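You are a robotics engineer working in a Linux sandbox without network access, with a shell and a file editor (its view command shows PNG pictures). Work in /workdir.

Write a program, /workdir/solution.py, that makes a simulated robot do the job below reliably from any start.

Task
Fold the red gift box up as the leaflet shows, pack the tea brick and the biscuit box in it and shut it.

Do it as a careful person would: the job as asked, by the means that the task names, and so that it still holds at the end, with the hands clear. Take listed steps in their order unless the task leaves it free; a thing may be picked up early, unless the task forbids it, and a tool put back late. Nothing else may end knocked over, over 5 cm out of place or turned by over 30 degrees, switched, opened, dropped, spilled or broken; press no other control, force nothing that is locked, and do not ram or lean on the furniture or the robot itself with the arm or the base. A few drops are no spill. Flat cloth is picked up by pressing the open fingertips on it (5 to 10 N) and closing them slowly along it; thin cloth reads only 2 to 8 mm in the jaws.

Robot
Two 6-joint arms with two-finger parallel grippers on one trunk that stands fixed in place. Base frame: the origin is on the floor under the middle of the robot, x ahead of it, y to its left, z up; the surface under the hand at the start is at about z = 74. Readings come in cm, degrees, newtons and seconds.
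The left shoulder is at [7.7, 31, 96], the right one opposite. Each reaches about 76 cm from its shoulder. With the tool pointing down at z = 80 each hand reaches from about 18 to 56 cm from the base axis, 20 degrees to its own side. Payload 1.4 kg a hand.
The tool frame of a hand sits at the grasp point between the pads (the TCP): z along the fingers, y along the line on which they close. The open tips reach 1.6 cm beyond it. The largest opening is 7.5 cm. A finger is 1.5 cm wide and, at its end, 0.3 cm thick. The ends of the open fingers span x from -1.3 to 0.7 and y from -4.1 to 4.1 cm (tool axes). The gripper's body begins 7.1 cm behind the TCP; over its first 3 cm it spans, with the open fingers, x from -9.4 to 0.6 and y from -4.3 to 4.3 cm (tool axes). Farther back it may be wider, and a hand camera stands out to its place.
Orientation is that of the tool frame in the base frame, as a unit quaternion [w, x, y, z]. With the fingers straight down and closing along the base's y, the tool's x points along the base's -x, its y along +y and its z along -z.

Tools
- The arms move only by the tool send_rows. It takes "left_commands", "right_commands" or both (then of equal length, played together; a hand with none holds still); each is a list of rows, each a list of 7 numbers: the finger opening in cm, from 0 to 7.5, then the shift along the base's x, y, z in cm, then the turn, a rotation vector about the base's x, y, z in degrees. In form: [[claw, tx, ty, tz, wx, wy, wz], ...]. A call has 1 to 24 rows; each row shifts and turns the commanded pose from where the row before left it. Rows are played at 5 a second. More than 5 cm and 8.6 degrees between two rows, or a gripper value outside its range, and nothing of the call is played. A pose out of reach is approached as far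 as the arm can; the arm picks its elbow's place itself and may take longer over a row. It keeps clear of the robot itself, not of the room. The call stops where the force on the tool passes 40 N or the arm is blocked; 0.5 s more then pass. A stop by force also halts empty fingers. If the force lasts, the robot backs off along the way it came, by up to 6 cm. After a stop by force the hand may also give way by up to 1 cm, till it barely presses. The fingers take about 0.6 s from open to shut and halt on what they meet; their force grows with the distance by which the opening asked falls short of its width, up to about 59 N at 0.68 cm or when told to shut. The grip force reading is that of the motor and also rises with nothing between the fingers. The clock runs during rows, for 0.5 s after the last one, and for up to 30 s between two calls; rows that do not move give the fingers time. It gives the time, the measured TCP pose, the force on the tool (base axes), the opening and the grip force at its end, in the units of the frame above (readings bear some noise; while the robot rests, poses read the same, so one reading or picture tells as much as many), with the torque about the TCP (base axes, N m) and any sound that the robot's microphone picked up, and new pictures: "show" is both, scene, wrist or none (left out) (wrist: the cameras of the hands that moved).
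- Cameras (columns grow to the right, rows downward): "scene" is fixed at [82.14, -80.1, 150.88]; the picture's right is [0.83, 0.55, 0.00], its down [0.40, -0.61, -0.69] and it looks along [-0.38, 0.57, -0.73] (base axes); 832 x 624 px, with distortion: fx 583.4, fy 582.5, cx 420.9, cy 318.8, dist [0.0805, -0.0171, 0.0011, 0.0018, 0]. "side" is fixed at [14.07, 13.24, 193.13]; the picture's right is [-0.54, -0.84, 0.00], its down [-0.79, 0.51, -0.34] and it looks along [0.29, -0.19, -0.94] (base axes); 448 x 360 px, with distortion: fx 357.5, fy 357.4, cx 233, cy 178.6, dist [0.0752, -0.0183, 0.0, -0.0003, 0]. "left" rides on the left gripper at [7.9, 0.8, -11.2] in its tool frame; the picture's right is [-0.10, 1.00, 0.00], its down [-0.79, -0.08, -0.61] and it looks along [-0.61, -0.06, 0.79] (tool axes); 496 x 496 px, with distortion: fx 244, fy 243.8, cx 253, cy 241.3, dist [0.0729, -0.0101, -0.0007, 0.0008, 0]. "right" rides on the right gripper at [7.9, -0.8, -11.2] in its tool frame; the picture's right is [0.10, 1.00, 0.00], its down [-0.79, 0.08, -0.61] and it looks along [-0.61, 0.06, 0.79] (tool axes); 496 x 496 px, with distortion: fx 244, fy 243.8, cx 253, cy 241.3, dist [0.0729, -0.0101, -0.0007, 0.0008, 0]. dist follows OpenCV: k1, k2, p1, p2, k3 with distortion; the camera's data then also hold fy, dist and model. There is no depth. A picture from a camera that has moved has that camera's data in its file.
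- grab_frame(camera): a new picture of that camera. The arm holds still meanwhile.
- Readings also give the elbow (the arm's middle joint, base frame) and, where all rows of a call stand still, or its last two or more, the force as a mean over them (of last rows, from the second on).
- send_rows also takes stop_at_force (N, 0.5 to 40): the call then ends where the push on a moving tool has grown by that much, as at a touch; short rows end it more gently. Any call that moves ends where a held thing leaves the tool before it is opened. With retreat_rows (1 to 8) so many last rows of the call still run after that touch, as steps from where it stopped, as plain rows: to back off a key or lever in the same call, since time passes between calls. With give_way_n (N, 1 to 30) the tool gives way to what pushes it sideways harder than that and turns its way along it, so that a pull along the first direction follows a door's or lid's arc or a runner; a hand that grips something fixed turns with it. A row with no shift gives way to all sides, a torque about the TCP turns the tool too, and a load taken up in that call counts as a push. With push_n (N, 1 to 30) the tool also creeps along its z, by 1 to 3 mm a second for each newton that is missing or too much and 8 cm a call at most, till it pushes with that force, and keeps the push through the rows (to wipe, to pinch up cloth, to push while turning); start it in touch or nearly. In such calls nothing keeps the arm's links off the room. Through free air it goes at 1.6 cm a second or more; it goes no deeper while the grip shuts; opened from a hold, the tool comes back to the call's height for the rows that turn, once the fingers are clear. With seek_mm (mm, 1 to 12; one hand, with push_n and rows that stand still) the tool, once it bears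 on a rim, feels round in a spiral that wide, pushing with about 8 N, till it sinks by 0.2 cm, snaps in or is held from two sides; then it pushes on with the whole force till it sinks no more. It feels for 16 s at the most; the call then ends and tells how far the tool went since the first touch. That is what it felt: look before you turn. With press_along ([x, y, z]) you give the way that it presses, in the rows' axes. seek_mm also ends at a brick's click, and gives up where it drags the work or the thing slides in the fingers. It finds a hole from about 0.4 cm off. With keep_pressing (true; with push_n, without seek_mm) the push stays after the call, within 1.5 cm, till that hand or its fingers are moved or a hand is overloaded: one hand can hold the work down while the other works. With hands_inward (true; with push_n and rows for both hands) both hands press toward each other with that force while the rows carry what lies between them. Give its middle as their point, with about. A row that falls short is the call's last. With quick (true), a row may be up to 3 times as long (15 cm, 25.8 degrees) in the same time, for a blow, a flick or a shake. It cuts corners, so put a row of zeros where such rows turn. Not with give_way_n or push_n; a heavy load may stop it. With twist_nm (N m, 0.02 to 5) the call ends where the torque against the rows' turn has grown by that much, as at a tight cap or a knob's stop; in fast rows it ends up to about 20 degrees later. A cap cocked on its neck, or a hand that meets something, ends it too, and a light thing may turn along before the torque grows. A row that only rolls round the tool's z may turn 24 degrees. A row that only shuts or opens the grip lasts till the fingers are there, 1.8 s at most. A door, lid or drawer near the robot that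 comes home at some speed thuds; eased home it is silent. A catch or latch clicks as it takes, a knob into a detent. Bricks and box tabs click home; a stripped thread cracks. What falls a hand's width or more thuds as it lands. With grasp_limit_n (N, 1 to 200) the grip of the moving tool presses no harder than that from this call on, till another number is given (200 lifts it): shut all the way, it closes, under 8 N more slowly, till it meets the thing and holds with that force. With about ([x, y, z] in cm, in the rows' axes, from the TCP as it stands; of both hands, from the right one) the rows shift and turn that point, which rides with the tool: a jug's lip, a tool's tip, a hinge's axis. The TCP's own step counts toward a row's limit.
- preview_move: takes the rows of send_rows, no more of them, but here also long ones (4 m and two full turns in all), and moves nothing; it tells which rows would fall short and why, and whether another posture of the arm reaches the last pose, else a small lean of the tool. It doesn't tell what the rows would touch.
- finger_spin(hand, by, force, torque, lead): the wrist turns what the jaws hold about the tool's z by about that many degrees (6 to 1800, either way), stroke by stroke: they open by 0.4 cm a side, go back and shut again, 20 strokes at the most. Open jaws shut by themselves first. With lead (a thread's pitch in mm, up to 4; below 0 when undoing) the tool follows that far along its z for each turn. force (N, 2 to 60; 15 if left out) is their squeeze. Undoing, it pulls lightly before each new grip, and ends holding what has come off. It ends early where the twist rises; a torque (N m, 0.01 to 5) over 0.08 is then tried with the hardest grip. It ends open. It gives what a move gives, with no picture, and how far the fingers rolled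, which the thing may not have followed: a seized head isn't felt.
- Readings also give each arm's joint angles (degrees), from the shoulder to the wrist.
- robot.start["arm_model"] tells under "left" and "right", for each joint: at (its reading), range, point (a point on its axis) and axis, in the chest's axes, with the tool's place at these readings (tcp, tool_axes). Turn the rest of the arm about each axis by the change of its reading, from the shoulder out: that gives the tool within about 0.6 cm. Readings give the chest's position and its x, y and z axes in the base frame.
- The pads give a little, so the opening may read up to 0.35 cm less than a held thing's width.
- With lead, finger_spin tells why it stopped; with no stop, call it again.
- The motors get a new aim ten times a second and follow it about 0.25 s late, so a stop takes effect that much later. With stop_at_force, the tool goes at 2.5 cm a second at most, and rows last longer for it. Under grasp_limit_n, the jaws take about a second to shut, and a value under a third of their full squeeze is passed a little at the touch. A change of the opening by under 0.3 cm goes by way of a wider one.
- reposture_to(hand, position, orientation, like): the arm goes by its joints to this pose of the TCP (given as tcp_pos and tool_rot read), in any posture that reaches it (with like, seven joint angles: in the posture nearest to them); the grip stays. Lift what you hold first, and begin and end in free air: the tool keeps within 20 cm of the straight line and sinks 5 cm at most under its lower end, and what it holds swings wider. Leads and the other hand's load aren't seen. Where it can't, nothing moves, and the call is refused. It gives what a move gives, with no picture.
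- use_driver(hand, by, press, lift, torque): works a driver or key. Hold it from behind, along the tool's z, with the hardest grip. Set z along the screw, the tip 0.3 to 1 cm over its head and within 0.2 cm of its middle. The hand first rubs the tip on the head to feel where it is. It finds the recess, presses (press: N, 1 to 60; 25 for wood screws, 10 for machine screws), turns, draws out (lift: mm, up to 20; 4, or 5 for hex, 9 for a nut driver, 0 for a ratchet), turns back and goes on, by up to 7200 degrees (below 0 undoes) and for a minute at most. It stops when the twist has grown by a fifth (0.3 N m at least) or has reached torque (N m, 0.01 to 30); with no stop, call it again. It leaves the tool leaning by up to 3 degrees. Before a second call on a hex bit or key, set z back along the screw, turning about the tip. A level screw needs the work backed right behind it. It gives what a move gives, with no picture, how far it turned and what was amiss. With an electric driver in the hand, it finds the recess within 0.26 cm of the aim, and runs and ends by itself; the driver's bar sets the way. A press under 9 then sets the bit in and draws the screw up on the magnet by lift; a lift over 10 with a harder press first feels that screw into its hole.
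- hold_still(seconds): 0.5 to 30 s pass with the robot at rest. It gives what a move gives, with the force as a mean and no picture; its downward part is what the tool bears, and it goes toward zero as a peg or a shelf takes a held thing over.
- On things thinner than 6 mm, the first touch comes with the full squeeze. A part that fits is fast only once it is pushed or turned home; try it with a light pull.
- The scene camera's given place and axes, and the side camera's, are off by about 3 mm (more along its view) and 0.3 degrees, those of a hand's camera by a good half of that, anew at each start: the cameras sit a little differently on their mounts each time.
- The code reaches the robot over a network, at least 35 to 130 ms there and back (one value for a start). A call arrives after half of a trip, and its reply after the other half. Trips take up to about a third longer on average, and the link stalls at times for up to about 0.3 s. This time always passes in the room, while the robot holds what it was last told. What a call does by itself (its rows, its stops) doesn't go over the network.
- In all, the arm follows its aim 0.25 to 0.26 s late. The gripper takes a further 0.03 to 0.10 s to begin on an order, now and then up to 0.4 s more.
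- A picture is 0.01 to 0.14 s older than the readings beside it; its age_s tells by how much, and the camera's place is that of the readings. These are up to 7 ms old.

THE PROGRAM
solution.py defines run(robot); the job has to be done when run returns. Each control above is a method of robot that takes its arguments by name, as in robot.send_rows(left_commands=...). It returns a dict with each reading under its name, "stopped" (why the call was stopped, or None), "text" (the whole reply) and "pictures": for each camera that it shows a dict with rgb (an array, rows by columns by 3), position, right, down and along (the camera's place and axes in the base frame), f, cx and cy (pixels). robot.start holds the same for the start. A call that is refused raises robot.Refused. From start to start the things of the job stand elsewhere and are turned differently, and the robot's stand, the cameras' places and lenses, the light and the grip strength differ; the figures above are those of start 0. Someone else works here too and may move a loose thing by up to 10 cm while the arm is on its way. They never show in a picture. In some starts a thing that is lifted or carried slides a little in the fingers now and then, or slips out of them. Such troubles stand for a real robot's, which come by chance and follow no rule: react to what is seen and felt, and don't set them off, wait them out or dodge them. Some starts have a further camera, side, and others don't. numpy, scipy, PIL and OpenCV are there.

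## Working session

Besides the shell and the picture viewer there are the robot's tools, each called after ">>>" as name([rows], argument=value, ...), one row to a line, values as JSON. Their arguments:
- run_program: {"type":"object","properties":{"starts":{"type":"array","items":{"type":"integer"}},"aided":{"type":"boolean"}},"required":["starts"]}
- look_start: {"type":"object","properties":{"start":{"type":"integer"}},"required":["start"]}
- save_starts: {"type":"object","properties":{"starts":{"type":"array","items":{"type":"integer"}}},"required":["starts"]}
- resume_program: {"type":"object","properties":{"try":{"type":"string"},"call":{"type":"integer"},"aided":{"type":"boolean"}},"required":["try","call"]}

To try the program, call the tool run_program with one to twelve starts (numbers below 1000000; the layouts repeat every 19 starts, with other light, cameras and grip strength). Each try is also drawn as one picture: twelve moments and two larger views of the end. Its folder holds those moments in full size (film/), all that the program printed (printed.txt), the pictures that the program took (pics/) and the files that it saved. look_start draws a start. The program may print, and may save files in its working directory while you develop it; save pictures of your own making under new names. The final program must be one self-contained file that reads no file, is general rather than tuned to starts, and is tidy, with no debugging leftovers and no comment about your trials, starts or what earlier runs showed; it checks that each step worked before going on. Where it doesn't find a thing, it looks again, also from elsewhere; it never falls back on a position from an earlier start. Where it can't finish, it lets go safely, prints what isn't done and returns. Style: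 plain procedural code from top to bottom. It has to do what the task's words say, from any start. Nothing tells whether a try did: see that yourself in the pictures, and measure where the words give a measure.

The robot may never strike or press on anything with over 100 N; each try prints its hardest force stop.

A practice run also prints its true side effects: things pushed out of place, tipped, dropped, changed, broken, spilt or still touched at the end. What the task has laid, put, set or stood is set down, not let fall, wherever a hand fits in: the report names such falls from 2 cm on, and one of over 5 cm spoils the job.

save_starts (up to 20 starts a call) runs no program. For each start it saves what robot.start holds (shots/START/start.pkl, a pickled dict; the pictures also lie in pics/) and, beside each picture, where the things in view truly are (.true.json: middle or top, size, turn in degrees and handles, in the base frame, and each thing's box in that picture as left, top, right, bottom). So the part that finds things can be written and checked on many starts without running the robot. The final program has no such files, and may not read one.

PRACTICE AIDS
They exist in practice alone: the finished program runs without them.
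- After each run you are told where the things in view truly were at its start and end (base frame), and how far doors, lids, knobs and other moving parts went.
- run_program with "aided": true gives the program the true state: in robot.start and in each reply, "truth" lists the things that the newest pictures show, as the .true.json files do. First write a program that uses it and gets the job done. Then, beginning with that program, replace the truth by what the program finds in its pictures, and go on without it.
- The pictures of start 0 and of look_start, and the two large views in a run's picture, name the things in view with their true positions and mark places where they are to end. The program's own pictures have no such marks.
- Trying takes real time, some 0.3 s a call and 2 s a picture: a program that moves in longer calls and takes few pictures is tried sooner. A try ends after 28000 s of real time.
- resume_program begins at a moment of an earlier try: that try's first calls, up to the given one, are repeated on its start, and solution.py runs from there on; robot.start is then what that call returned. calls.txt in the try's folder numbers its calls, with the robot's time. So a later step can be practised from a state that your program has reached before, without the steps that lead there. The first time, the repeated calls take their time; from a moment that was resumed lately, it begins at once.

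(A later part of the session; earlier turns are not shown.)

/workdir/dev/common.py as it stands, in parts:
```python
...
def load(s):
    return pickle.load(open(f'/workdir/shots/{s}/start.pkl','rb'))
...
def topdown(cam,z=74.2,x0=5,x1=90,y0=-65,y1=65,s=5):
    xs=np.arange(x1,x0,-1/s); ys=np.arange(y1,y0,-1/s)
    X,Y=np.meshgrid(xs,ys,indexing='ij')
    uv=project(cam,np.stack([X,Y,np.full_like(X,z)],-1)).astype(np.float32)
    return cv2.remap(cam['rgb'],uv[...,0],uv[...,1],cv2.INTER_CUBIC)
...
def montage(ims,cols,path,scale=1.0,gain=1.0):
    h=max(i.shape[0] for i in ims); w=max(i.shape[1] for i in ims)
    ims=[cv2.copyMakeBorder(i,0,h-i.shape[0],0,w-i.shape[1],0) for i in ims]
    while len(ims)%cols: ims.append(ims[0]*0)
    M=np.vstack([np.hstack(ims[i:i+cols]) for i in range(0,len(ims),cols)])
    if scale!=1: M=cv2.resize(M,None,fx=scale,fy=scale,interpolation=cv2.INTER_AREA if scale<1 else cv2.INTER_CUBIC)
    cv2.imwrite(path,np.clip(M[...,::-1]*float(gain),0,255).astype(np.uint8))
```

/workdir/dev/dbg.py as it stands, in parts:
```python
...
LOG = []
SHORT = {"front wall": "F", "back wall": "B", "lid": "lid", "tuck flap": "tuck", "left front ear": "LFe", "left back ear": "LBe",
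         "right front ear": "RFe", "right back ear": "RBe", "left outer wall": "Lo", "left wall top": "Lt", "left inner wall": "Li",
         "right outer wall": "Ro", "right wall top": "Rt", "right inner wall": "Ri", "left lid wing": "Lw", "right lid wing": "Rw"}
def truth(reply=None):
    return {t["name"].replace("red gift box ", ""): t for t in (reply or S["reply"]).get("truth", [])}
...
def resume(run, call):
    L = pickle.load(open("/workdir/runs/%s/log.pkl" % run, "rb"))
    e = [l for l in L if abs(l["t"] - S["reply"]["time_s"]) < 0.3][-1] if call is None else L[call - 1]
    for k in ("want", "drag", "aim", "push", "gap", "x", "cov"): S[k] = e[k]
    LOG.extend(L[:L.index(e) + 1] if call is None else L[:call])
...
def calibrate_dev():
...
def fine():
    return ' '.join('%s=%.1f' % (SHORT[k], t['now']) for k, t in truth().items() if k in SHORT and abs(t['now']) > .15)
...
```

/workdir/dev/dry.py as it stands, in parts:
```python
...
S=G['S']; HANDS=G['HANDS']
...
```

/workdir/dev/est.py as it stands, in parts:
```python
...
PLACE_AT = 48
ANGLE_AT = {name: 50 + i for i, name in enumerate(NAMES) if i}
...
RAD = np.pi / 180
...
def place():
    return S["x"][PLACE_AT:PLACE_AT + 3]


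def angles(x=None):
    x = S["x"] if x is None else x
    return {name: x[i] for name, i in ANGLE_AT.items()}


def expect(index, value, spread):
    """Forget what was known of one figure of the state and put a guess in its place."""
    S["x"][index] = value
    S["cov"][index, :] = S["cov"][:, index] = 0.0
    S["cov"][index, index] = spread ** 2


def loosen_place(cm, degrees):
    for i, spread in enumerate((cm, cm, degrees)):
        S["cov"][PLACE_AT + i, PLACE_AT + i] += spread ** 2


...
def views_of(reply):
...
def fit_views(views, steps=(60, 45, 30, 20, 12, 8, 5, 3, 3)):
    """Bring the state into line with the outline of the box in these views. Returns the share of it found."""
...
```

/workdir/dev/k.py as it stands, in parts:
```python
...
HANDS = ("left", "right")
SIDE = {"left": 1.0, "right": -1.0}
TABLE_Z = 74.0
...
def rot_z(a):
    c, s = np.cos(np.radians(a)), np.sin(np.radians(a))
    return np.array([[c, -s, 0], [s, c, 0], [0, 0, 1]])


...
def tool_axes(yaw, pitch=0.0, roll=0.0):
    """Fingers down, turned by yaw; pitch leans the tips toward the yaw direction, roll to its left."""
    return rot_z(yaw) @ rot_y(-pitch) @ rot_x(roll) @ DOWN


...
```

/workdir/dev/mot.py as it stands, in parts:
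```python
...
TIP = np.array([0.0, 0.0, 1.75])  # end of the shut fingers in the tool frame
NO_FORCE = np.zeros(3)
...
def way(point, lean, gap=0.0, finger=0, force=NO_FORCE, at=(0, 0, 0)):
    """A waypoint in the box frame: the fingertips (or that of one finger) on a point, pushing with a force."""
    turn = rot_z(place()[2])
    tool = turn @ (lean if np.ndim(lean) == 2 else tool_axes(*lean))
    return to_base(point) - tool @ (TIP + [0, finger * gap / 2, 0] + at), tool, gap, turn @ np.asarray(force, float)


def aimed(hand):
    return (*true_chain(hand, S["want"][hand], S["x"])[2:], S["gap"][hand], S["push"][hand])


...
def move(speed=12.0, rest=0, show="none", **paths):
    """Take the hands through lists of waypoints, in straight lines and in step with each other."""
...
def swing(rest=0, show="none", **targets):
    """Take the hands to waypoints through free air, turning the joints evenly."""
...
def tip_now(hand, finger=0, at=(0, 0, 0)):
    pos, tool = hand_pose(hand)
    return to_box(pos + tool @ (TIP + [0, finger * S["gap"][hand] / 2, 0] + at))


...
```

```bash
cd /workdir; cat dev/shape.py dev/dbg.py dev/e4.py dev/dry.py dev/L.py
```

```text
# ---------------------------------------------------------------- the arms' bulk, as balls
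def balls(a, b, r0, r1=None, step=1.5):
    n = max(1, int(np.ceil(np.linalg.norm(np.subtract(b, a)) / step)))
    return [[*(np.array(a) + np.subtract(b, a) * i / n), r0 + ((r0 if r1 is None else r1) - r0) * i / n] for i in range(n + 1)]


GRIPPER = np.array(balls((-4.4, -4.6, -7.6), (-4.4, 4.6, -7.6), 1.8) + balls((-7.6, -3.2, -7.6), (-7.6, 3.2, -7.6), 1.8)
                   + balls((-1.2, -3.2, -7.6), (-1.2, 3.2, -7.6), 1.8) + balls((-4.4, 0, -10.5), (-4.4, 0, -19), 3.1)
                   + balls((-2, 0, -12), (7.9, 0, -12), 0.8) + [[8.6, 0, -12.0, 1.9], [-8.3, 0, -10.5, 1.8]])
FINGER = np.array(balls((-0.4, 0.1, 1.55), (0.4, 0.1, 1.55), 0.2, step=0.4) + balls((0.3, 0.15, 1.2), (0, 1.2, -4.6), 0.25, 1.3, 0.7)
                  + balls((-0.7, 0.15, 1.2), (-7.8, 1.2, -4.9), 0.25, 1.3, 0.7) + balls((-2, 1.1, -4.2), (-5.5, 1.1, -4.5), 1.2))
WRIST_BALLS = np.array(balls((0, 0, 0), (0, 0, -4), 3.2) + balls((0, 0, -WRIST), (6.5, 0, -WRIST), 3.6) + balls((0, -1.5, 0), (0, 1.5, 0), 3.5))
FOREARM = np.array(balls((3, -1.3, 5.5), (FORE_X, -1.5, FORE_Z), 2.8, step=2) + balls((3, 1.3, 5.5), (FORE_X, 1.5, FORE_Z), 2.8, step=2)
                   + balls((0, -2, 0), (0, 2, 0), 3.8) + balls((0, 0, 0), (3, 0, 5), 3.8))
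UPPER_ARM = np.array(balls((0, 0, 2), (0, 0, UPPER), 3.0, step=2.5))


def hand_balls(pos, tool, gap):
    local = np.vstack([GRIPPER] + [(FINGER + [0, gap / 2, 0, 0]) * [1, s, 1, 1] for s in (1, -1)])
    return np.c_[local[:, :3] @ tool.T + pos, local[:, 3]]


def arm_balls(hand, q, gap=0.0):
    points, axes, pos, tool = arm_chain(hand, q)
    r1 = rot_z(-SIDE[hand] * q[0])
    parts = ((UPPER_ARM, r1 @ rot_y(q[1]), points[1]), (FOREARM, r1 @ rot_y(q[1] + q[2] - 90), points[2]),
             (WRIST_BALLS, r1 @ rot_y(q[1] + q[2] + q[3] - 180), points[3]))
    return np.vstack([np.c_[b[:, :3] @ r.T + t, b[:, 3]] for b, r, t in parts] + [hand_balls(pos, tool, gap)])


def room_between(a, b):
    return np.min(np.linalg.norm(a[:, None, :3] - b[None, :, :3], axis=2) - a[:, None, 3] - b[None, :, 3])

import pickle, time
np.set_printoptions(suppress=True, precision=2, linewidth=200)
LOG = []
SHORT = {"front wall": "F", "back wall": "B", "lid": "lid", "tuck flap": "tuck", "left front ear": "LFe", "left back ear": "LBe",
         "right front ear": "RFe", "right back ear": "RBe", "left outer wall": "Lo", "left wall top": "Lt", "left inner wall": "Li",
         "right outer wall": "Ro", "right wall top": "Rt", "right inner wall": "Ri", "left lid wing": "Lw", "right lid wing": "Rw"}
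def truth(reply=None):
    return {t["name"].replace("red gift box ", ""): t for t in (reply or S["reply"]).get("truth", [])}
def tstr(reply=None):
    T = truth(reply); b = T.get("red gift box"); out = ""
    if b: out = "box %s %.0f t%s" % (b["centre"], b["yaw"] + 90, b.get("tilt"))
    return out + " " + " ".join("%s=%.0f" % (SHORT[k], T[k]["now"]) for k in SHORT if k in T and abs(T[k]["now"]) > 1)
def note(reply, tracks):
    LOG.append(dict(t=reply["time_s"], want={h: S["want"][h].copy() for h in HANDS}, drag={h: S["drag"][h].copy() for h in HANDS},
                    aim=dict(S["aim"]), push=dict(S["push"]), gap=dict(S["gap"]), x=S["x"].copy(), cov=S["cov"].copy(), r=reply))
    for k in reply:
        if any(w in k for w in ("leant", "sound", "heard", "click")): print("   !", k, reply[k])
def say(tag, *hands):
    r = S["reply"]
    print("#%d %s" % (len(LOG), tag), " ".join("%s %s d%s F%s" % (h[0].upper(), tip_now(h), tip_now(h) - tip_aimed(h), np.round(r.get(h + "_mean force", r[h + "_ft_force"]), 0)) for h in hands), tstr())
def dump():
    pickle.dump(LOG, open("log.pkl", "wb"))
def resume(run, call):
    L = pickle.load(open("/workdir/runs/%s/log.pkl" % run, "rb"))
    e = [l for l in L if abs(l["t"] - S["reply"]["time_s"]) < 0.3][-1] if call is None else L[call - 1]
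    for k in ("want", "drag", "aim", "push", "gap", "x", "cov"): S[k] = e[k]
    LOG.extend(L[:L.index(e) + 1] if call is None else L[:call])
def run(robot):
    begin(robot)
    try:
        main()
    except Trouble as e:
        print("TROUBLE", e)
    finally:
        dump()
def calibrate_dev():
    b = truth()["red gift box"]
    S["x"][PLACE_AT:PLACE_AT + 3] = [*b["centre"][:2], b["yaw"] + 90]
    fit_views([v for v in views_of(S["reply"]) if v["name"] not in HANDS])
    c = np.array([place()[0], place()[1], TABLE_Z])
    for h in HANDS:
        s = SIDE[h]
        for d, o in (((-4, 10, 20), (-40, 5, 0)), ((-8, 4, 12), (0, 10, -15)), ((0, 5, 10), (-100, 10, 15)), ((-4, 10, 20), (-50, 20, 10))):
            swing(rest=1, show="wrist", **{h: (c + np.array(d) * [1, s, 1], tool_axes(o[0] * s, o[1], o[2] * s), 0.0)})
            print(h, "%.2f" % fit_views(views_of(S["reply"])), place(), end="; ")
        swing(**{h: (np.array([30, 30 * s, 96.0]), tool_axes(-30 * s, 10), 0.0)})
    print("\n", S["x"][:18], "\n", S["x"][18:36])
def sync_place(off):
    b = truth()["red gift box"]
    S["x"][PLACE_AT:PLACE_AT + 2] = np.array(b["centre"][:2]) + off
def place_offset():
    return place()[:2] - np.array(truth()["red gift box"]["centre"][:2])
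def fine():
    return ' '.join('%s=%.1f' % (SHORT[k], t['now']) for k, t in truth().items() if k in SHORT and abs(t['now']) > .15)
def rep(tag, h, finger=0):
    r = S["reply"]; b = truth().get("red gift box")
    print("#%d" % len(LOG), tag, tip_now(h, finger), "d", tip_now(h, finger) - tip_aimed(h, finger), "F", np.round(rot_z(-place()[2]) @ r[h + "_ft_force"], 0), fine(), b and (b["centre"], b["yaw"] + 90))
def pry(h,X,Y0,r,N,angles,pitch,follow=0.5,gap=3.2):
    s=SIDE[h]; f=int(s); at=(0.6,0,0)
    def A(a,N,dr=0,z0=0.2,up=0.0):
        c,n=np.cos(a*RAD),np.sin(a*RAD)
        tool=rot_x(s*a*follow)@tool_axes(6*s,pitch,-8*s)
        return way((X,s*(Y0+(r+dr)*c),z0+(r+dr)*n),tool,gap,f,(0,-s*(N*c+up*n),-N*n+up*c),at)
    def p(tag): print(tag,tip_now(h,f,at)[1:],np.round(S['reply'][h+'_ft_force'][1:]),fine(),end=' | ')
    return A,p,at
def main():
    calibrate_dev()
    A,p,at=pry('left',19.5,8.7,5.6,14,None,10)
    oR=(10,32,25)
    H=lambda z,f=(0,0,0): way((17,-4,z),oR,force=f)
    swing(left=A(0,0,.6,6),right=H(6),show='both')
    move(6,right=[H(2),H(.6),H(.6,(0,5,-26))],left=[A(0,0,.6,2),A(0,0,.6,.05)])
    z0=tip_now('left',1,at)[2]; p('z0')
    move(3,2,left=A(0,9,0,z0,-3)); p('edge')
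    for a,up in ((4,0),(10,1.5),(18,3),(26,3.5),(33,3.5)):
        move(3,1,left=A(a,15,0,z0,up)); p(a)
    move(3,0,left=[A(33,0,0,z0),A(33,0,1,z0)]); p('off'); print()
    move(right=[H(.6),H(6)],left=A(10,0,3,5))
    A,p,at=pry('right',0,17.01,6.34,14,None,10)
    oL=(-20,10,-20)
    H=lambda z,f=(0,0,0): way((0,0,z),oL,force=f)
    swing(right=way((5,-20,9),(0,10,10)),left=way((5,12,9),(0,10,-10)))
    swing(right=A(0,0,.6,6),left=H(6),show='both')
    move(6,left=[H(2),H(.6),H(.6,(0,-5,-26))],right=[A(0,0,.6,2),A(0,0,.6,.05)])
    z0=tip_now('right',-1,at)[2]; p('z0')
    move(3,2,right=A(0,9,0,z0,-3)); p('edge')
    for a,up in ((4,0),(10,1),(18,1.5),(26,2.5),(34,3),(42,3),(50,3)):
        move(3,1,right=A(a,14,0,z0,up)); p(a)
    move(3,0,right=[A(50,0,0,z0),A(50,0,1,z0)]); p('off'); print()
    rep('end','right',-1)
# kinematic dry run of solution.py: python3 dev/dry.py [start]
import sys,pickle,numpy as np,os,json,glob,io,contextlib
sys.path.insert(0,'/workdir/dev'); import common
os.makedirs('/tmp/dry',exist_ok=True); os.chdir('/tmp/dry')
G={'__name__':'sol'}; exec(compile(open('/workdir/solution.py').read(),'solution.py','exec'),G)
st=int(sys.argv[1]) if len(sys.argv)>1 else 18
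S=G['S']; HANDS=G['HANDS']
names=['upper']*len(G['UPPER_ARM'])+['fore']*len(G['FOREARM'])+['wrist']*len(G['WRIST_BALLS'])+['grip']*len(G['GRIPPER'])+['finger']*200
class Mock:
    class Refused(Exception): pass
    def __init__(s):
        s.start=common.load(st); s.start['truth']=list(common.truth(st).values()); s.n=0; s.cmd=None
    def send_rows(s,show='none',**k):
        rows={h:np.array(k.get(h+'_commands',[])) for h in HANDS}; n=max(len(v) for v in rows.values())
        if s.cmd is None: s.cmd=AIM0
        for i in range(n):
            B=[]
            for h in HANDS:
                p,t=s.cmd[h]
                if len(rows[h]): s.cmd[h]=p,t=p+rows[h][i,1:4],G['turned'](rows[h][i,4:])@t
                q=G['inverse'](h,p,t); B.append(G['arm_balls'](h,q,rows[h][i,0] if len(rows[h]) else S['gap'][h]))
                if G['joint_room'](q)<-1.5: W['CMDLIM',SRC[0]]=(-9,h,np.round(q))
            d=np.linalg.norm(B[0][:,None,:3]-B[1][None,:,:3],axis=2)-B[0][:,None,3]-B[1][None,:,3]
            u,v=np.unravel_index(d.argmin(),d.shape)
            if d.min()<2.0: W['CMD',SRC[0]]=min(W.get(('CMD',SRC[0]),(99,)),(round(d.min(),1),names[u],names[v],i))
        s.n+=1; r=dict(S['reply']); r['pictures']={}; r['stopped']=None
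        for h in HANDS:
            q=S['want'][h]; p,t=G['forward'](h,q); x,y,z,w=G['Rot'].from_matrix(t).as_quat()
            r[h+'_tcp_pos']=p; r[h+'_tool_rot']=[w,x,y,z]; r[h+'_joint angles']=np.insert(q,2,0); r[h+'_finger_gap']=S['gap'][h]
        r['time_s']+=0.6+0.2*len(k.get('left_commands',k.get('right_commands')))
        return r
play0=G['play']; W={}; SRC=['']; AIM0={}
def play(tracks,*a,**k):
    n=len(next(iter(tracks.values()))); worst=(99,); low=(99,); beam=(99,)
    for i in range(n):
        B=[]
        for h in HANDS:
            q,g=tracks[h][i][:2] if h in tracks else (S['want'][h],S['gap'][h])
            b=G['arm_balls'](h,q+G['joint_slack'](h,q,S['x']),g); R,t=G['arm_mount'](h,S['x']); b[:,:3]=b[:,:3]@R.T+t; B.append(b)
            z=b[:,2]-b[:,3]-74; j=z.argmin(); nf=names.index('finger')
            j=z[:nf].argmin(); low=min(low,(round(z[j],1),h,names[j],i))
            w=names.index('wrist'); d=np.hypot(np.maximum(b[w:,0]-16,0),np.maximum(b[w:,2]-84,0))-b[w:,3]; beam=min(beam,(round(d.min(),1),h,names[w+d.argmin()],i))
        d=np.linalg.norm(B[0][:,None,:3]-B[1][None,:,:3],axis=2)-B[0][:,None,3]-B[1][None,:,3]
        u,v=np.unravel_index(d.argmin(),d.shape); worst=min(worst,(round(d.min(),1),names[u],names[v],i))
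    line=sys._getframe(2).f_lineno; src=open('/workdir/solution.py').read().split('\n')[line-1].strip()[:70]
    SRC[0]=src
    if not AIM0: AIM0.update(S['aim'])
    for tag,v,lim in (('ARMS',worst,2.5),('TABLE',low,1.0),('BEAM',beam,2.0)):
        if v[0]<lim: W[tag,src]=min(W.get((tag,src),(99,)),(*v,'of',n))
    return play0(tracks,*a,**k)
G['play']=play
G['fit_views']=lambda views,**k:1.0
G['DRY']=True
m=Mock(); buf=io.StringIO()
with contextlib.redirect_stdout(buf): G['run'](m)
for l in buf.getvalue().split('\n'):
    if 'TROUBLE' in l or '-v' in sys.argv: print(l)
print('dry calls',m.n,'time',round(S['reply']['time_s']))
for (tag,src),v in sorted(W.items(),key=lambda kv:kv[1][0])[:8]: print(tag,*v,'|',src)
import sys; sys.path.insert(0,'/workdir/dev')
for f in ('k','v','est','mot','shape','dbg'): exec(open(f'/workdir/dev/{f}.py').read())
from common import load,montage,loadpic
def getlog(run): return pickle.load(open(f'/workdir/runs/{run}/log.pkl','rb'))
def setstate(e):
    for k in ("want", "drag", "aim", "push", "gap", "x", "cov"): S[k] = e[k]
    S['reply']=e['r']
```

View /workdir/start0/pics/000_scene.png

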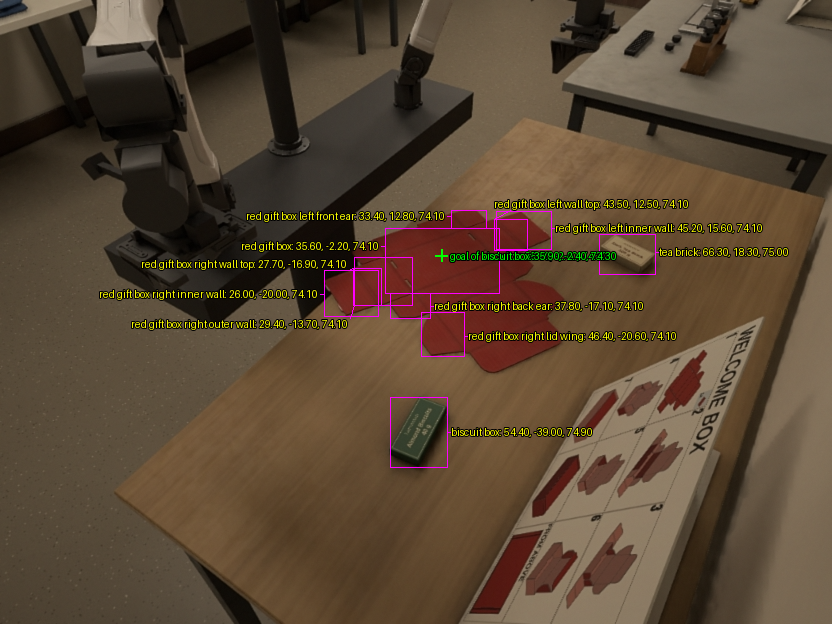

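```bash
cd /workdir; cat dev/common.py build.sh; ls runs | tail -5; ls runs/020_start11 runs/020_start11/pics | head -50; python3 -c "
import json;d=json.load(open('shots/11/pics/000_scene.true.json')) if 0 else None
import glob;print(glob.glob('shots/11/*'))"
```

```text
import pickle, json, numpy as np, cv2
def load(s):
    return pickle.load(open(f'/workdir/shots/{s}/start.pkl','rb'))
def truth(s):
    out={}
    import glob
    for f in glob.glob(f'/workdir/shots/{s}/pics/*.true.json'):
        for t in json.load(open(f))['things']:
            out[t['name']]=t
    return out
def project(cam,P):
    P=np.asarray(P,float)
    d=P-np.asarray(cam['position'])
    x=d@np.asarray(cam['right']); y=d@np.asarray(cam['down']); z=d@np.asarray(cam['along'])
    z=np.maximum(z,1e-3)
    x=x/z;y=y/z
    k1,k2,p1,p2,k3=cam.get('dist',[0]*5)
    r2=np.minimum(x*x+y*y,4)
    g=1+k1*r2+k2*r2*r2+k3*r2**3
    xd=x*g+2*p1*x*y+p2*(r2+2*x*x)
    yd=y*g+p1*(r2+2*y*y)+2*p2*x*y
    return np.stack([cam['f']*xd+cam['cx'],cam.get('fy',cam['f'])*yd+cam['cy']],-1)
def topdown(cam,z=74.2,x0=5,x1=90,y0=-65,y1=65,s=5):
    xs=np.arange(x1,x0,-1/s); ys=np.arange(y1,y0,-1/s)
    X,Y=np.meshgrid(xs,ys,indexing='ij')
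    uv=project(cam,np.stack([X,Y,np.full_like(X,z)],-1)).astype(np.float32)
    return cv2.remap(cam['rgb'],uv[...,0],uv[...,1],cv2.INTER_CUBIC)
def loadpic(path):
    cam=json.load(open(path+'.json'))
    cam={k:(np.array(v) if isinstance(v,list) else v) for k,v in cam.items()}
    cam['rgb']=cv2.imread(path+'.png')[...,::-1].copy()
    return cam
def montage(ims,cols,path,scale=1.0,gain=1.0):
    h=max(i.shape[0] for i in ims); w=max(i.shape[1] for i in ims)
    ims=[cv2.copyMakeBorder(i,0,h-i.shape[0],0,w-i.shape[1],0) for i in ims]
    while len(ims)%cols: ims.append(ims[0]*0)
    M=np.vstack([np.hstack(ims[i:i+cols]) for i in range(0,len(ims),cols)])
    if scale!=1: M=cv2.resize(M,None,fx=scale,fy=scale,interpolation=cv2.INTER_AREA if scale<1 else cv2.INTER_CUBIC)
    cv2.imwrite(path,np.clip(M[...,::-1]*float(gain),0,255).astype(np.uint8))
#!/bin/bash
cd /workdir; cat dev/k.py dev/v.py dev/est.py dev/mot.py dev/shape.py dev/dbg.py "$@" > solution.py; python3 -m py_compile solution.py
016_start18
017_start18
018_start18
019_start18
020_start11
runs/020_start11:
calls.txt
film
film.png
log.pkl
pics
printed.txt
solution.py

runs/020_start11/pics:
000_left.json
000_left.png
000_right.json
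000_right.png
000_scene.json
000_scene.png
000_side.json
000_side.png
001_left.json
001_left.png
002_left.json
002_left.png
004_left.json
004_left.png
005_left.json
005_left.png
008_right.json
008_right.png
010_right.json
010_right.png
011_right.json
011_right.png
013_right.json
013_right.png
016_left.json
016_left.png
016_right.json
016_right.png
016_scene.json
016_scene.png
['shots/11/start.pkl', 'shots/11/pics']
```

```bash
cd /workdir; python3 -c "
import sys; sys.path.insert(0,'dev'); import common
T=common.truth(11)
for k in T:
    if k in ('red gift box','red gift box lid','red gift box left lid wing','tea brick') or 'gift' not in k: print(T[k])
for s in range(19):
    T=common.truth(s)
    print(s,[(k[:4],T[k].get('centre',T[k].get('top')),T[k].get('yaw')) for k in T if 'gift' not in k and 'goal' not in k])
"
```

```text
{'name': 'red gift box', 'centre': [37.1, 5.5, 74.1], 'size': [19.6, 11.8, 0.3], 'yaw': -77.0, 'tilt': 0, 'foot_top_z': [74.0, 74.3], 'box': [-3, 183, 91, 266]}
{'name': 'tea brick', 'centre': [39.8, 43.6, 75.0], 'size': [9.0, 5.2, 2.0], 'yaw': 19.0, 'tilt': 0, 'foot_top_z': [74.0, 76.0], 'box': [206, 200, 256, 253]}
{'name': 'biscuit box', 'centre': [48.0, -23.2, 74.9], 'size': [10.5, 4.8, 1.9], 'yaw': -136.0, 'tilt': 0, 'foot_top_z': [74.0, 75.9]}
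0 [('tea ', [66.3, 18.3, 75.0], -11.0), ('bisc', [54.4, -39.0, 74.9], 98.0)]
1 [('tea ', [56.5, 37.4, 75.0], 28.0), ('bisc', [34.8, -24.4, 74.9], 43.0)]
2 [('tea ', [54.2, 25.2, 75.0], 13.0), ('bisc', [41.6, -28.9, 74.9], -167.0)]
3 [('tea ', [51.1, 18.2, 75.0], -71.0), ('bisc', [43.1, -44.6, 74.9], -135.0)]
4 [('tea ', [53.0, 26.4, 75.0], 94.0), ('bisc', [55.5, -35.3, 74.9], 35.0)]
5 [('tea ', [53.1, 30.5, 75.0], 125.0), ('bisc', [53.8, -42.8, 74.9], -41.0)]
6 [('tea ', [39.5, 30.7, 75.0], 150.0), ('bisc', [49.9, -39.5, 74.9], 144.0)]
7 [('tea ', [59.4, 36.2, 75.0], 136.0), ('bisc', [55.5, -12.6, 74.9], 76.0)]
8 [('tea ', [53.3, 38.9, 75.0], 52.0), ('bisc', [63.0, -24.3, 74.9], -179.0)]
9 [('tea ', [54.3, 36.8, 75.0], 102.0), ('bisc', [33.3, -18.0, 74.9], -103.0)]
10 [('tea ', [58.8, 24.4, 75.0], -6.0), ('bisc', [46.7, -33.5, 74.9], 134.0)]
11 [('tea ', [39.8, 43.6, 75.0], 19.0), ('bisc', [48.0, -23.2, 74.9], -136.0)]
12 [('tea ', [68.8, 19.1, 75.0], 165.0), ('bisc', [52.6, -33.0, 74.9], 148.0)]
13 [('tea ', [64.1, 23.3, 75.0], 131.0), ('bisc', [43.3, -32.0, 74.9], 141.0)]
14 [('tea ', [53.2, 23.1, 75.0], -133.0), ('bisc', [48.5, -25.9, 74.9], 175.0)]
15 [('tea ', [48.7, 19.1, 75.0], -80.0), ('bisc', [49.3, -28.4, 74.9], -14.0), ('leaf', [70.5, -37.7, 87.3], -90.0)]
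16 [('tea ', [60.4, 24.1, 75.0], 52.0), ('bisc', [55.7, -26.4, 74.9], -47.0)]
17 [('tea ', [52.3, 37.4, 75.0], 82.0), ('bisc', [48.9, -27.9, 74.9], 1.0), ('leaf', [70.4, -24.1, 87.3], -93.0)]
18 [('tea ', [61.8, 20.9, 75.0], 143.0), ('bisc', [39.8, -35.1, 74.9], -59.0)]
```

```bash
cd /workdir; python3 -c "
import sys; sys.path.insert(0,'dev'); import common, numpy as np, cv2, glob, json
for f in glob.glob('shots/11/pics/*scene.true.json'):
    for t in json.load(open(f))['things'][:4]: print(t)
ims=[]
for s in range(19):
    c=common.load(s)['pictures']['scene']; im=common.topdown(c,74.1,10,90,-62,62,2.6).copy()
    im=np.clip(im*(110/im[60:150,60:260].mean()),0,255).astype(np.uint8)
    for x in (20,40,60,80): cv2.line(im,(0,int((90-x)*2.6)),(400,int((90-x)*2.6)),(0,255,255),1)
    cv2.line(im,(int(62*2.6),0),(int(62*2.6),300),(0,255,255),1)
    cv2.putText(im,str(s),(3,14),0,.5,(255,255,0),2); ims.append(im)
common.montage(ims,4,'pics/lay.png')
"
```

```text
{'name': 'red gift box', 'centre': [37.1, 5.5, 74.1], 'size': [19.6, 11.8, 0.3], 'yaw': -77.0, 'tilt': 0, 'foot_top_z': [74.0, 74.3], 'box': [396, 276, 535, 395]}
{'name': 'tea brick', 'centre': [39.8, 43.6, 75.0], 'size': [9.0, 5.2, 2.0], 'yaw': 19.0, 'tilt': 0, 'foot_top_z': [74.0, 76.0], 'box': [558, 514, 636, 599]}
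{'name': 'red gift box inside', 'top': [37.5, 5.6, 74.3], 'size': [15.2, 9.1], 'yaw': -77.0}
{'name': 'biscuit box', 'centre': [48.0, -23.2, 74.9], 'size': [10.5, 4.8, 1.9], 'yaw': -136.0, 'tilt': 0, 'foot_top_z': [74.0, 75.9], 'box': [303, 206, 352, 262]}
```

View /workdir/pics/lay.png

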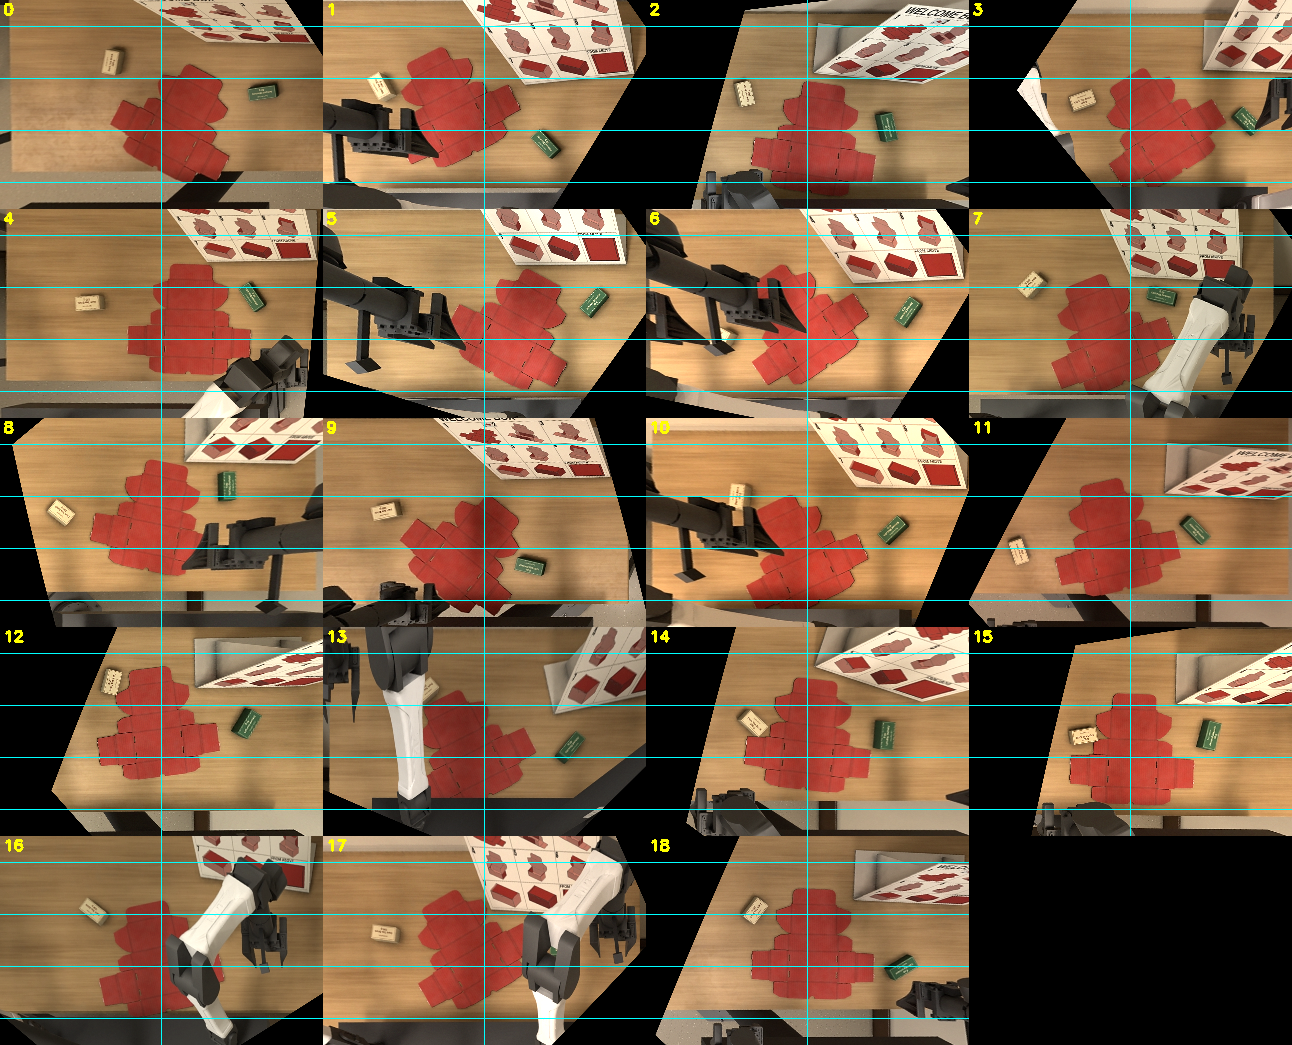

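```bash
cd /workdir
cat > dev/e6.py <<'E'
def edge_way(h,X,y0,r,a,N,T=0.0,dr=0.0,z0=0.1,pitch=6,gap=2.0):
    s=SIDE[h]; c,n=np.cos(a*RAD),np.sin(a*RAD)
    return way((X,s*(y0+(r+dr)*c),z0+(r+dr)*n),(5*s,pitch,-14*s),gap,int(s),(0,-s*(N*c+T*n),-N*n+T*c),(0.6,0,0))
def both(f): return {h:f(h) for h in HANDS}
def p(tag): print(tag,*[np.round(tip_now(h,int(SIDE[h]),(.6,0,0))[1:],1) for h in HANDS],*[np.round((rot_z(-place()[2])@S['reply'][h+'_ft_force'])[1:]) for h in HANDS],fine(),truth()['red gift box']['centre'][:2])
def pry(X,y0,r,N,T,angles,pitch=6):
    E=lambda h,*a,**k: edge_way(h,X,y0,r,*a,pitch=pitch,**k)
    swing(**both(lambda h:E(h,0,0,0,.8,5)))
    move(6,1,**both(lambda h:[E(h,0,0,0,.8,1.5),E(h,0,0,-2,.8,0.0)]))
    z0=both(lambda h:tip_now(h,int(SIDE[h]),(.6,0,0))[2]); p('z0')
    move(3,1,**both(lambda h:[E(h,0,2,-2,0,z0[h]),E(h,0,N*.7,-3,0,z0[h])])); p('edge')
    for a in angles:
        move(3,1,**both(lambda h:E(h,a,N,T*min(1,a/angles[-2]),0,z0[h]))); p(a)
    move(3,0,show='both',**both(lambda h:[E(h,a,0,0,0,z0[h]),E(h,a,0,0,1.5,z0[h]),E(h,a,0,0,2.5,z0[h]+2)])); p('off')
def main():
    resume('020_start11',10) if 'DRY' not in globals() else calibrate_dev()
    pry(8.5,9.5,5.47,11,2,(5,14,25,36))
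    pry(-8.5,9.5,5.47,11,2,(5,14,25,36),0)
    pry(0,16.7,6.65,13,3.3,(5,18,34,50))
E
./build.sh dev/e6.py; python3 dev/dry.py 11
```

```text
dry calls 34 time 69
BEAM 1.8 left grip 4 of 6 | move(6,1,**both(lambda h:[E(h,0,0,0,.8,1.5),E(h,0,0,-2,.8,0.0)]))
BEAM 1.8 left grip 0 of 4 | move(3,1,**both(lambda h:[E(h,0,2,-2,0,z0[h]),E(h,0,N*.7,-3,0,z0[h])])
```

>>> resume_program(try="020_start11", call=10, aided=true)

```text
start 11: the program ran to its end; ended at 49 s after 10 calls; force stops 0; side effects: none; picture: runs/021_start11/film.png
truly, at the start (base frame, cm): red gift box middle [37.1, 5.5, 74.1], turned -77.0 degrees; tea brick middle [39.8, 43.6, 75.0], turned 19.0 degrees; red gift box inside top [37.5, 5.6, 74.3], turned -77.0 degrees; biscuit box middle [48.0, -23.2, 74.9], turned -136.0 degrees; red gift box left inner wall middle [32.4, 25.1, 74.1], turned to 0.0 degrees (shut 90.0, open 0.0); red gift box left wall top middle [33.2, 21.7, 74.1], turned to 0.0 degrees (shut 90.0, open 0.0); red gift box right inner wall middle [41.7, -14.2, 74.1], turned to 0.0 degrees (shut 90.0, open 0.0); red gift box left outer wall middle [34.1, 18.2, 74.1], turned to -0.0 degrees (shut 90.0, open 0.0); red gift box left front ear middle [25.5, 15.2, 74.1], turned to -0.0 degrees (shut 90.0, open 0.0); red gift box right wall top middle [40.9, -10.8, 74.1], turned to 0.0 degrees (shut 90.0, open 0.0); red gift box right front ear middle [31.1, -8.4, 74.1], turned to -0.0 degrees (shut 90.0, open 0.0); red gift box left back ear middle [43.1, 19.4, 74.1], turned to 0.0 degrees (shut 90.0, open 0.0)
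truly, at the end (base frame, cm): red gift box middle [36.7, 5.9, 74.2], turned -77.0 degrees; tea brick middle [39.8, 43.6, 75.0], turned 19.0 degrees; red gift box inside top [37.1, 6.0, 74.3], turned -77.0 degrees; biscuit box middle [48.0, -23.2, 74.9], turned -136.0 degrees; red gift box left front ear middle [25.3, 15.8, 74.2], turned to 0.0 degrees (shut 90.0, open 0.0); red gift box right front ear middle [30.5, -7.9, 74.2], turned to 0.0 degrees (shut 90.0, open 0.0); red gift box right wall top middle [40.3, -10.4, 74.2], turned to -0.0 degrees (shut 90.0, open 0.0); red gift box right outer wall middle [39.5, -6.9, 74.2], turned to -0.0 degrees (shut 90.0, open 0.0); red gift box left outer wall middle [33.9, 18.7, 74.2], turned to 0.0 degrees (shut 90.0, open 0.0); red gift box left wall top middle [33.1, 22.2, 74.2], turned to -0.0 degrees (shut 90.0, open 0.0); red gift box right inner wall middle [41.1, -13.9, 74.2], turned to -0.0 degrees (shut 90.0, open 0.0); red gift box left inner wall middle [32.3, 25.6, 74.2], turned to -0.0 degrees (shut 90.0, open 0.0); red gift box front wall middle [27.8, 3.9, 74.2], turned to 0.0 degrees (shut 90.0, open 0.0); red gift box right back ear middle [48.1, -4.0, 74.2], turned to 0.0 degrees (shut 90.0, open 0.0); red gift box left back ear middle [42.9, 19.6, 74.5], turned to 6.9 degrees (shut 90.0, open 0.0); red gift box back wall middle [45.6, 7.9, 74.2], turned to -0.0 degrees (shut 90.0, open 0.0)
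truly, parts that move: red gift box left inner wall turns from 90 (shut) to 0 (open) degrees: 0 at the start, 0 to 0 on the way, -0 at the end; red gift box left wall top turns from 90 (shut) to 0 (open) degrees: 0 at the start, 0 to 0 on the way, -0 at the end; red gift box right inner wall turns from 90 (shut) to 0 (open) degrees: 0 at the start, 0 to 0 on the way, -0 at the end; red gift box left outer wall turns from 90 (shut) to 0 (open) degrees: -0 at the start, -0 to -0 on the way, 0 at the end; red gift box left front ear turns from 90 (shut) to 0 (open) degrees: -0 at the start, -0 to -0 on the way, 0 at the end; red gift box right wall top turns from 90 (shut) to 0 (open) degrees: 0 at the start, 0 to 0 on the way, -0 at the end; red gift box right front ear turns from 90 (shut) to 0 (open) degrees: -0 at the start, -0 to -0 on the way, 0 at the end; red gift box left back ear turns from 90 (shut) to 0 (open) degrees: 0 at the start, 0 to 25.5 on the way, 6.9 at the end
z0 [15.9  0.1] [-15.9  -0.1] [1. 6.] [-0.  5.]  [37.1, 5.5]
edge [14.6  0.2] [-14.6  -0. ] [6. 4.] [-8.  4.]  [37.1, 5.4]
5 [14.6  0.6] [-14.3   0.2] [10. -1.] [-8. -2.] LBe=2.3 [36.9, 5.5]
14 [14.6  1.3] [-14.2   0.3] [ 9. -1.] [-9. -1.] RBe=0.9 LBe=10.1 [36.9, 5.6]
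25 [14.4  2.2] [-14.1   1.4] [8. 0.] [-9. -0.] RBe=12.4 LBe=20.0 [36.8, 5.6]
36 [14.2  2.6] [-14.1   1.6] [9. 3.] [-9.  0.] RBe=14.6 LBe=25.5 [36.7, 5.6]
off [15.8  6.7] [-15.7   6.2] [-0. -1.] [ 0. -1.] LBe=6.9 [36.7, 5.9]
TROUBLE row 5 (row 5: the arm would meet the robot's body; short by 0.8 cm and 0.0 degrees)
```

```bash
cd /workdir; cat > dev/steps.py <<'E'

# ---------------------------------------------------------------- steps
PAD = (0.6, 0, 0)  # the corner of a fingertip that a forward lean sets on the table


def both(make):
    return {hand: make(hand) for hand in HANDS}


def other(hand):
    return HANDS[hand == "left"]


def set_place(value):
    S["x"][PLACE_AT:PLACE_AT + 3] = value


def guess(spread, **folds):
    for name, value in folds.items():
        expect(ANGLE_AT[name.replace("_", " ")], value, spread)


def home(hand):
    return np.array([30, 32 * SIDE[hand], 94.0]), tool_axes(-30 * SIDE[hand], 10), 0.0, NO_FORCE


def raised(hand, by, gap=None):
    pos, tool, old_gap, _ = aimed(hand)
    return pos + [0, 0, by], tool, old_gap if gap is None else gap, NO_FORCE


def look(reply=None):
    share = fit_views(views_of(reply or S["reply"]))
    seen(share)
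    return share


def edge_way(hand, x, crease, r, angle, force=(0, 0), out=0.0, z0=0.1, pitch=6):
    """One fingertip at the end of a flap that stands at this angle; the force is inward and upward."""
    s = SIDE[hand]
    point = (x, s * (crease + r * np.cos(angle * RAD) + out), z0 + r * np.sin(angle * RAD))
    return way(point, (5 * s, pitch, -14 * s), 2.0, int(s), (0, -s * force[0], force[1]), PAD)


def edge_tip(hand):
    return tip_now(hand, int(SIDE[hand]), PAD)


def pry(x, crease, r, squeeze, lift, angle, goal=None, pitch=6):
    """Squeeze two opposite flaps between the hands, end on, and bend them up by the friction there."""
    def edge(hand, a, force=(0, 0), out=0.0, z0=0.1):
        return edge_way(hand, x, crease, r, a, force, out, z0, pitch)

    def load(a):
        return squeeze, min(lift, a * lift / 15) / np.cos(a * RAD) - squeeze * np.tan(a * RAD)

    swing(**both(lambda h: edge(h, 0, out=0.9, z0=5)))
    move(6, 1, **both(lambda h: [edge(h, 0, out=0.9, z0=1.5), edge(h, 0, (0, -2), 0.9, 0.0)]))
    z0 = both(lambda h: edge_tip(h)[2])
    move(3, 1, **both(lambda h: [edge(h, 0, (2, -2), 0, z0[h]), edge(h, 0, (0.8 * squeeze, -3), 0, z0[h])]))
    asked, got = both(lambda h: 0.0), both(lambda h: 0.0)
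    for target in (13.0, angle):
        for _ in range(6):
            if all(got[h] > target - 3 for h in HANDS):
                break
            for h in HANDS:
                asked[h] += np.clip(0.9 * (target - got[h]), 0, 12)
            move(3, 1, **both(lambda h: edge(h, asked[h], load(got[h]), 0, z0[h])))
            got = both(lambda h: np.degrees(np.arcsin(np.clip((edge_tip(h)[2] - z0[h]) / r, 0, 1))))
            print("  pry", np.round([*asked.values(), *got.values()]), np.round([edge_tip(h)[1] for h in HANDS], 1), fine())
        if goal is not None and target < angle:
            paths, start = both(lambda h: []), place().copy()
            for f in np.linspace(0, 1, 6)[1:]:
                set_place(start + f * (goal - start))
                for h in HANDS:
                    paths[h].append(edge(h, asked[h], load(got[h]), 0, z0[h]))
            move(5, 1, **paths)
            got = both(lambda h: np.degrees(np.arcsin(np.clip((edge_tip(h)[2] - z0[h]) / r, 0, 1))))
            print("  carried", np.round([*got.values()]), np.round([edge_tip(h)[1] for h in HANDS], 1), fine())
    move(4, **both(lambda h: [edge(h, got[h], (0, 0), 0, z0[h]), edge(h, got[h], (0, 0), 2.5, z0[h])]))
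    move(12, 1, "both", **both(lambda h: raised(h, 8)))
    loosen_place(0.7, 2.5)


def park_dev(hand, name, spot):
    t = truth(S["robot"].start)[name]
    yaw = (t["yaw"] + 90) % 180 - 90
    def grip(xy, z, yaw, gap):
        tool = tool_axes(yaw, 25)
        return np.array([*xy, TABLE_Z + z]) - tool @ TIP, tool, gap, NO_FORCE
    swing(**{hand: grip(t["centre"][:2], 9, yaw, 7.5)})
    move(8, 1, **{hand: grip(t["centre"][:2], 0.8, yaw, 7.5)})
    move(8, 3, **{hand: grip(t["centre"][:2], 0.8, yaw, 0.0)})
    move(10, **{hand: [grip(t["centre"][:2], 2.2, yaw, 0.0), grip(spot, 2.2, 0, 0.0), grip(spot, 0.7, 0, 0.0)]})
    move(8, 2, **{hand: grip(spot, 0.7, 0, 7.5)})
    move(12, **{hand: raised(hand, 9)})
    swing(**{hand: home(hand)})


def press(hand, point, lean, force):
    """Hold the box down with shut fingertips."""
    swing(**{hand: way((*point, 8), lean)})
    move(8, **{hand: [way((*point, 1.5), lean), way((*point, 0.6), lean), way((*point, 0.6), lean, force=(0, 0, -force))]})


def let_go(hand, by=9):
    move(10, **{hand: [raised(hand, 0), raised(hand, by)]})
E
cat >> dev/dbg.py <<'E'
def seen(share):
    T = truth(); a = angles(); b = T.get("red gift box")
    full = {"front": "front wall", "back": "back wall", "lid": "lid", "tuck": "tuck flap"}
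    for h in HANDS:
        full.update({h + " " + k: h + " " + v for k, v in (("front ear", "front ear"), ("back ear", "back ear"), ("outer", "outer wall"), ("top", "wall top"), ("inner", "inner wall"), ("wing", "lid wing"))})
    out = ["%s %.0f/%s" % (SHORT[full[n]], a[n], "%.0f" % T[full[n]]["now"] if full[n] in T else "?") for n in a
           if abs(a[n]) > 2.5 or (full[n] in T and abs(T[full[n]]["now"]) > 2.5)]
    print("#%d look %.2f" % (len(LOG), share), np.round(place(), 1), b and (b["centre"][:2], b["yaw"] + 90, b.get("tilt")), " ".join(out))
def first(run, call):
    if "DRY" in globals():
        L = pickle.load(open("/workdir/runs/%s/log.pkl" % run, "rb")); S["reply"] = L[call - 1]["r"]
    resume(run, call)
    S["run"] = run
E
cat > build.sh <<'E'
#!/bin/bash
cd /workdir; cat dev/k.py dev/v.py dev/est.py dev/mot.py dev/shape.py dev/steps.py dev/dbg.py "$@" > solution.py; python3 -m py_compile solution.py
E
sed -i "s/'shape','dbg'/'shape','steps','dbg'/" dev/L.py
sed -i "s/('BEAM',beam,2.0)/('BEAM',beam,3.0)/" dev/dry.py
cat > dev/e.py <<'E'
def main():
    first('020_start11',10)
    park_dev('left','tea brick',(45,46)); park_dev('right','biscuit box',(45,-43))
    print('parked',len(LOG))
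    pry(8.5,9.5,5.47,11,2,30,np.array([37,12,0.]))
    guess(5,left_back_ear=10,right_back_ear=10)
    look()
E
./build.sh dev/e.py; python3 dev/dry.py 11
```

```text
dry calls 23 time 76
```

```bash
cd /workdir; python3 - <<'E'
s=open('dev/steps.py').read()
s=s.replace('''def park_dev(hand, name, spot):
    t = truth(S["robot"].start)[name]
''','''def park_dev(hand, name, spot, start=11):
    import json, glob
    t = [t for f in glob.glob("/workdir/shots/%d/pics/*.true.json" % start) for t in json.load(open(f))["things"] if t["name"] == name][0]
''')
open('dev/steps.py','w').write(s)
E
./build.sh dev/e.py; python3 dev/dry.py 11
```

```text
dry calls 23 time 76
```

>>> resume_program(try="020_start11", call=10, aided=true)

```text
start 11: the program ran to its end; ended at 77 s after 24 calls; force stops 0; side effects: none; picture: runs/022_start11/film.png
truly, at the start (base frame, cm): red gift box middle [37.1, 5.5, 74.1], turned -77.0 degrees; tea brick middle [39.8, 43.6, 75.0], turned 19.0 degrees; red gift box inside top [37.5, 5.6, 74.3], turned -77.0 degrees; biscuit box middle [48.0, -23.2, 74.9], turned -136.0 degrees; red gift box left inner wall middle [32.4, 25.1, 74.1], turned to 0.0 degrees (shut 90.0, open 0.0); red gift box left wall top middle [33.2, 21.7, 74.1], turned to 0.0 degrees (shut 90.0, open 0.0); red gift box right inner wall middle [41.7, -14.2, 74.1], turned to 0.0 degrees (shut 90.0, open 0.0); red gift box left outer wall middle [34.1, 18.2, 74.1], turned to -0.0 degrees (shut 90.0, open 0.0); red gift box left front ear middle [25.5, 15.2, 74.1], turned to -0.0 degrees (shut 90.0, open 0.0); red gift box right wall top middle [40.9, -10.8, 74.1], turned to 0.0 degrees (shut 90.0, open 0.0); red gift box right front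 ear middle [31.1, -8.4, 74.1], turned to -0.0 degrees (shut 90.0, open 0.0); red gift box left back ear middle [43.1, 19.4, 74.1], turned to 0.0 degrees (shut 90.0, open 0.0)
truly, at the end (base frame, cm): red gift box middle [37.0, 11.2, 74.2], turned -89.0 degrees; tea brick middle [44.9, 45.8, 75.0], turned 0.0 degrees; red gift box inside top [37.4, 11.2, 74.3], turned -89.0 degrees; biscuit box middle [45.0, -42.6, 74.9], turned -180.0 degrees; red gift box left back ear middle [45.7, 23.5, 74.3], turned to 3.6 degrees (shut 90.0, open 0.0); red gift box right back ear middle [46.2, -0.7, 74.4], turned to 5.9 degrees (shut 90.0, open 0.0); red gift box left wall top middle [36.6, 27.9, 74.2], turned to 0.0 degrees (shut 90.0, open 0.0); red gift box right outer wall middle [37.2, -1.9, 74.2], turned to -0.0 degrees (shut 90.0, open 0.0); red gift box right wall top middle [37.3, -5.5, 74.2], turned to 0.0 degrees (shut 90.0, open 0.0); red gift box left outer wall middle [36.7, 24.3, 74.2], turned to 0.0 degrees (shut 90.0, open 0.0); red gift box left inner wall middle [36.5, 31.4, 74.2], turned to 0.0 degrees (shut 90.0, open 0.0); red gift box left lid wing middle [54.9, 22.7, 74.2], turned to 0.0 degrees (shut 90.0, open 0.0); red gift box right lid wing middle [55.4, 0.5, 74.2], turned to 0.0 degrees (shut 90.0, open 0.0); red gift box right inner wall middle [37.4, -9.0, 74.2], turned to 0.0 degrees (shut 90.0, open 0.0); red gift box back wall middle [46.1, 11.4, 74.2], turned to -0.0 degrees (shut 90.0, open 0.0); red gift box lid middle [55.1, 11.6, 74.2], turned to 0.0 degrees (shut 90.0, open 0.0)
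truly, parts that move: red gift box left inner wall turns from 90 (shut) to 0 (open) degrees: 0 at the start, 0 to 0 on the way, 0 at the end; red gift box left wall top turns from 90 (shut) to 0 (open) degrees: 0 at the start, 0 to 0 on the way, 0 at the end; red gift box right inner wall turns from 90 (shut) to 0 (open) degrees: 0 at the start, 0 to 0 on the way, 0 at the end; red gift box left outer wall turns from 90 (shut) to 0 (open) degrees: -0 at the start, -0 to -0 on the way, 0 at the end; red gift box left front ear turns from 90 (shut) to 0 (open) degrees: -0 at the start, -0 to -0 on the way, -0 at the end; red gift box right wall top turns from 90 (shut) to 0 (open) degrees: 0 at the start, 0 to 0 on the way, 0 at the end; red gift box right front ear turns from 90 (shut) to 0 (open) degrees: -0 at the start, -0 to -0 on the way, -0 at the end; red gift box left back ear turns from 90 (shut) to 0 (open) degrees: 0 at the start, 0 to 9.9 on the way, 3.6 at the end
parked 24
  pry [12. 12. 12.  6.] [ 14.5 -14.3] RBe=2.9 LBe=9.3
  pry [13. 18. 12. 16.] [ 14.6 -14.2] LBe=9.3 RBe=12.5
  carried [10. 17.] [ 14.1 -14.5] LBe=8.7 RBe=13.8
  pry [25. 29. 24. 30.] [ 13.8 -13.8] LBe=9.9 RBe=9.9
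  pry [31. 29. 32. 42.] [ 9.5 -8.6] LBe=3.6 RBe=5.9
#34 look 0.78 [36.8 11.2  1.1] ([37.0, 11.2], 1.0, 0) LBe 4/4 RBe 6/6
```

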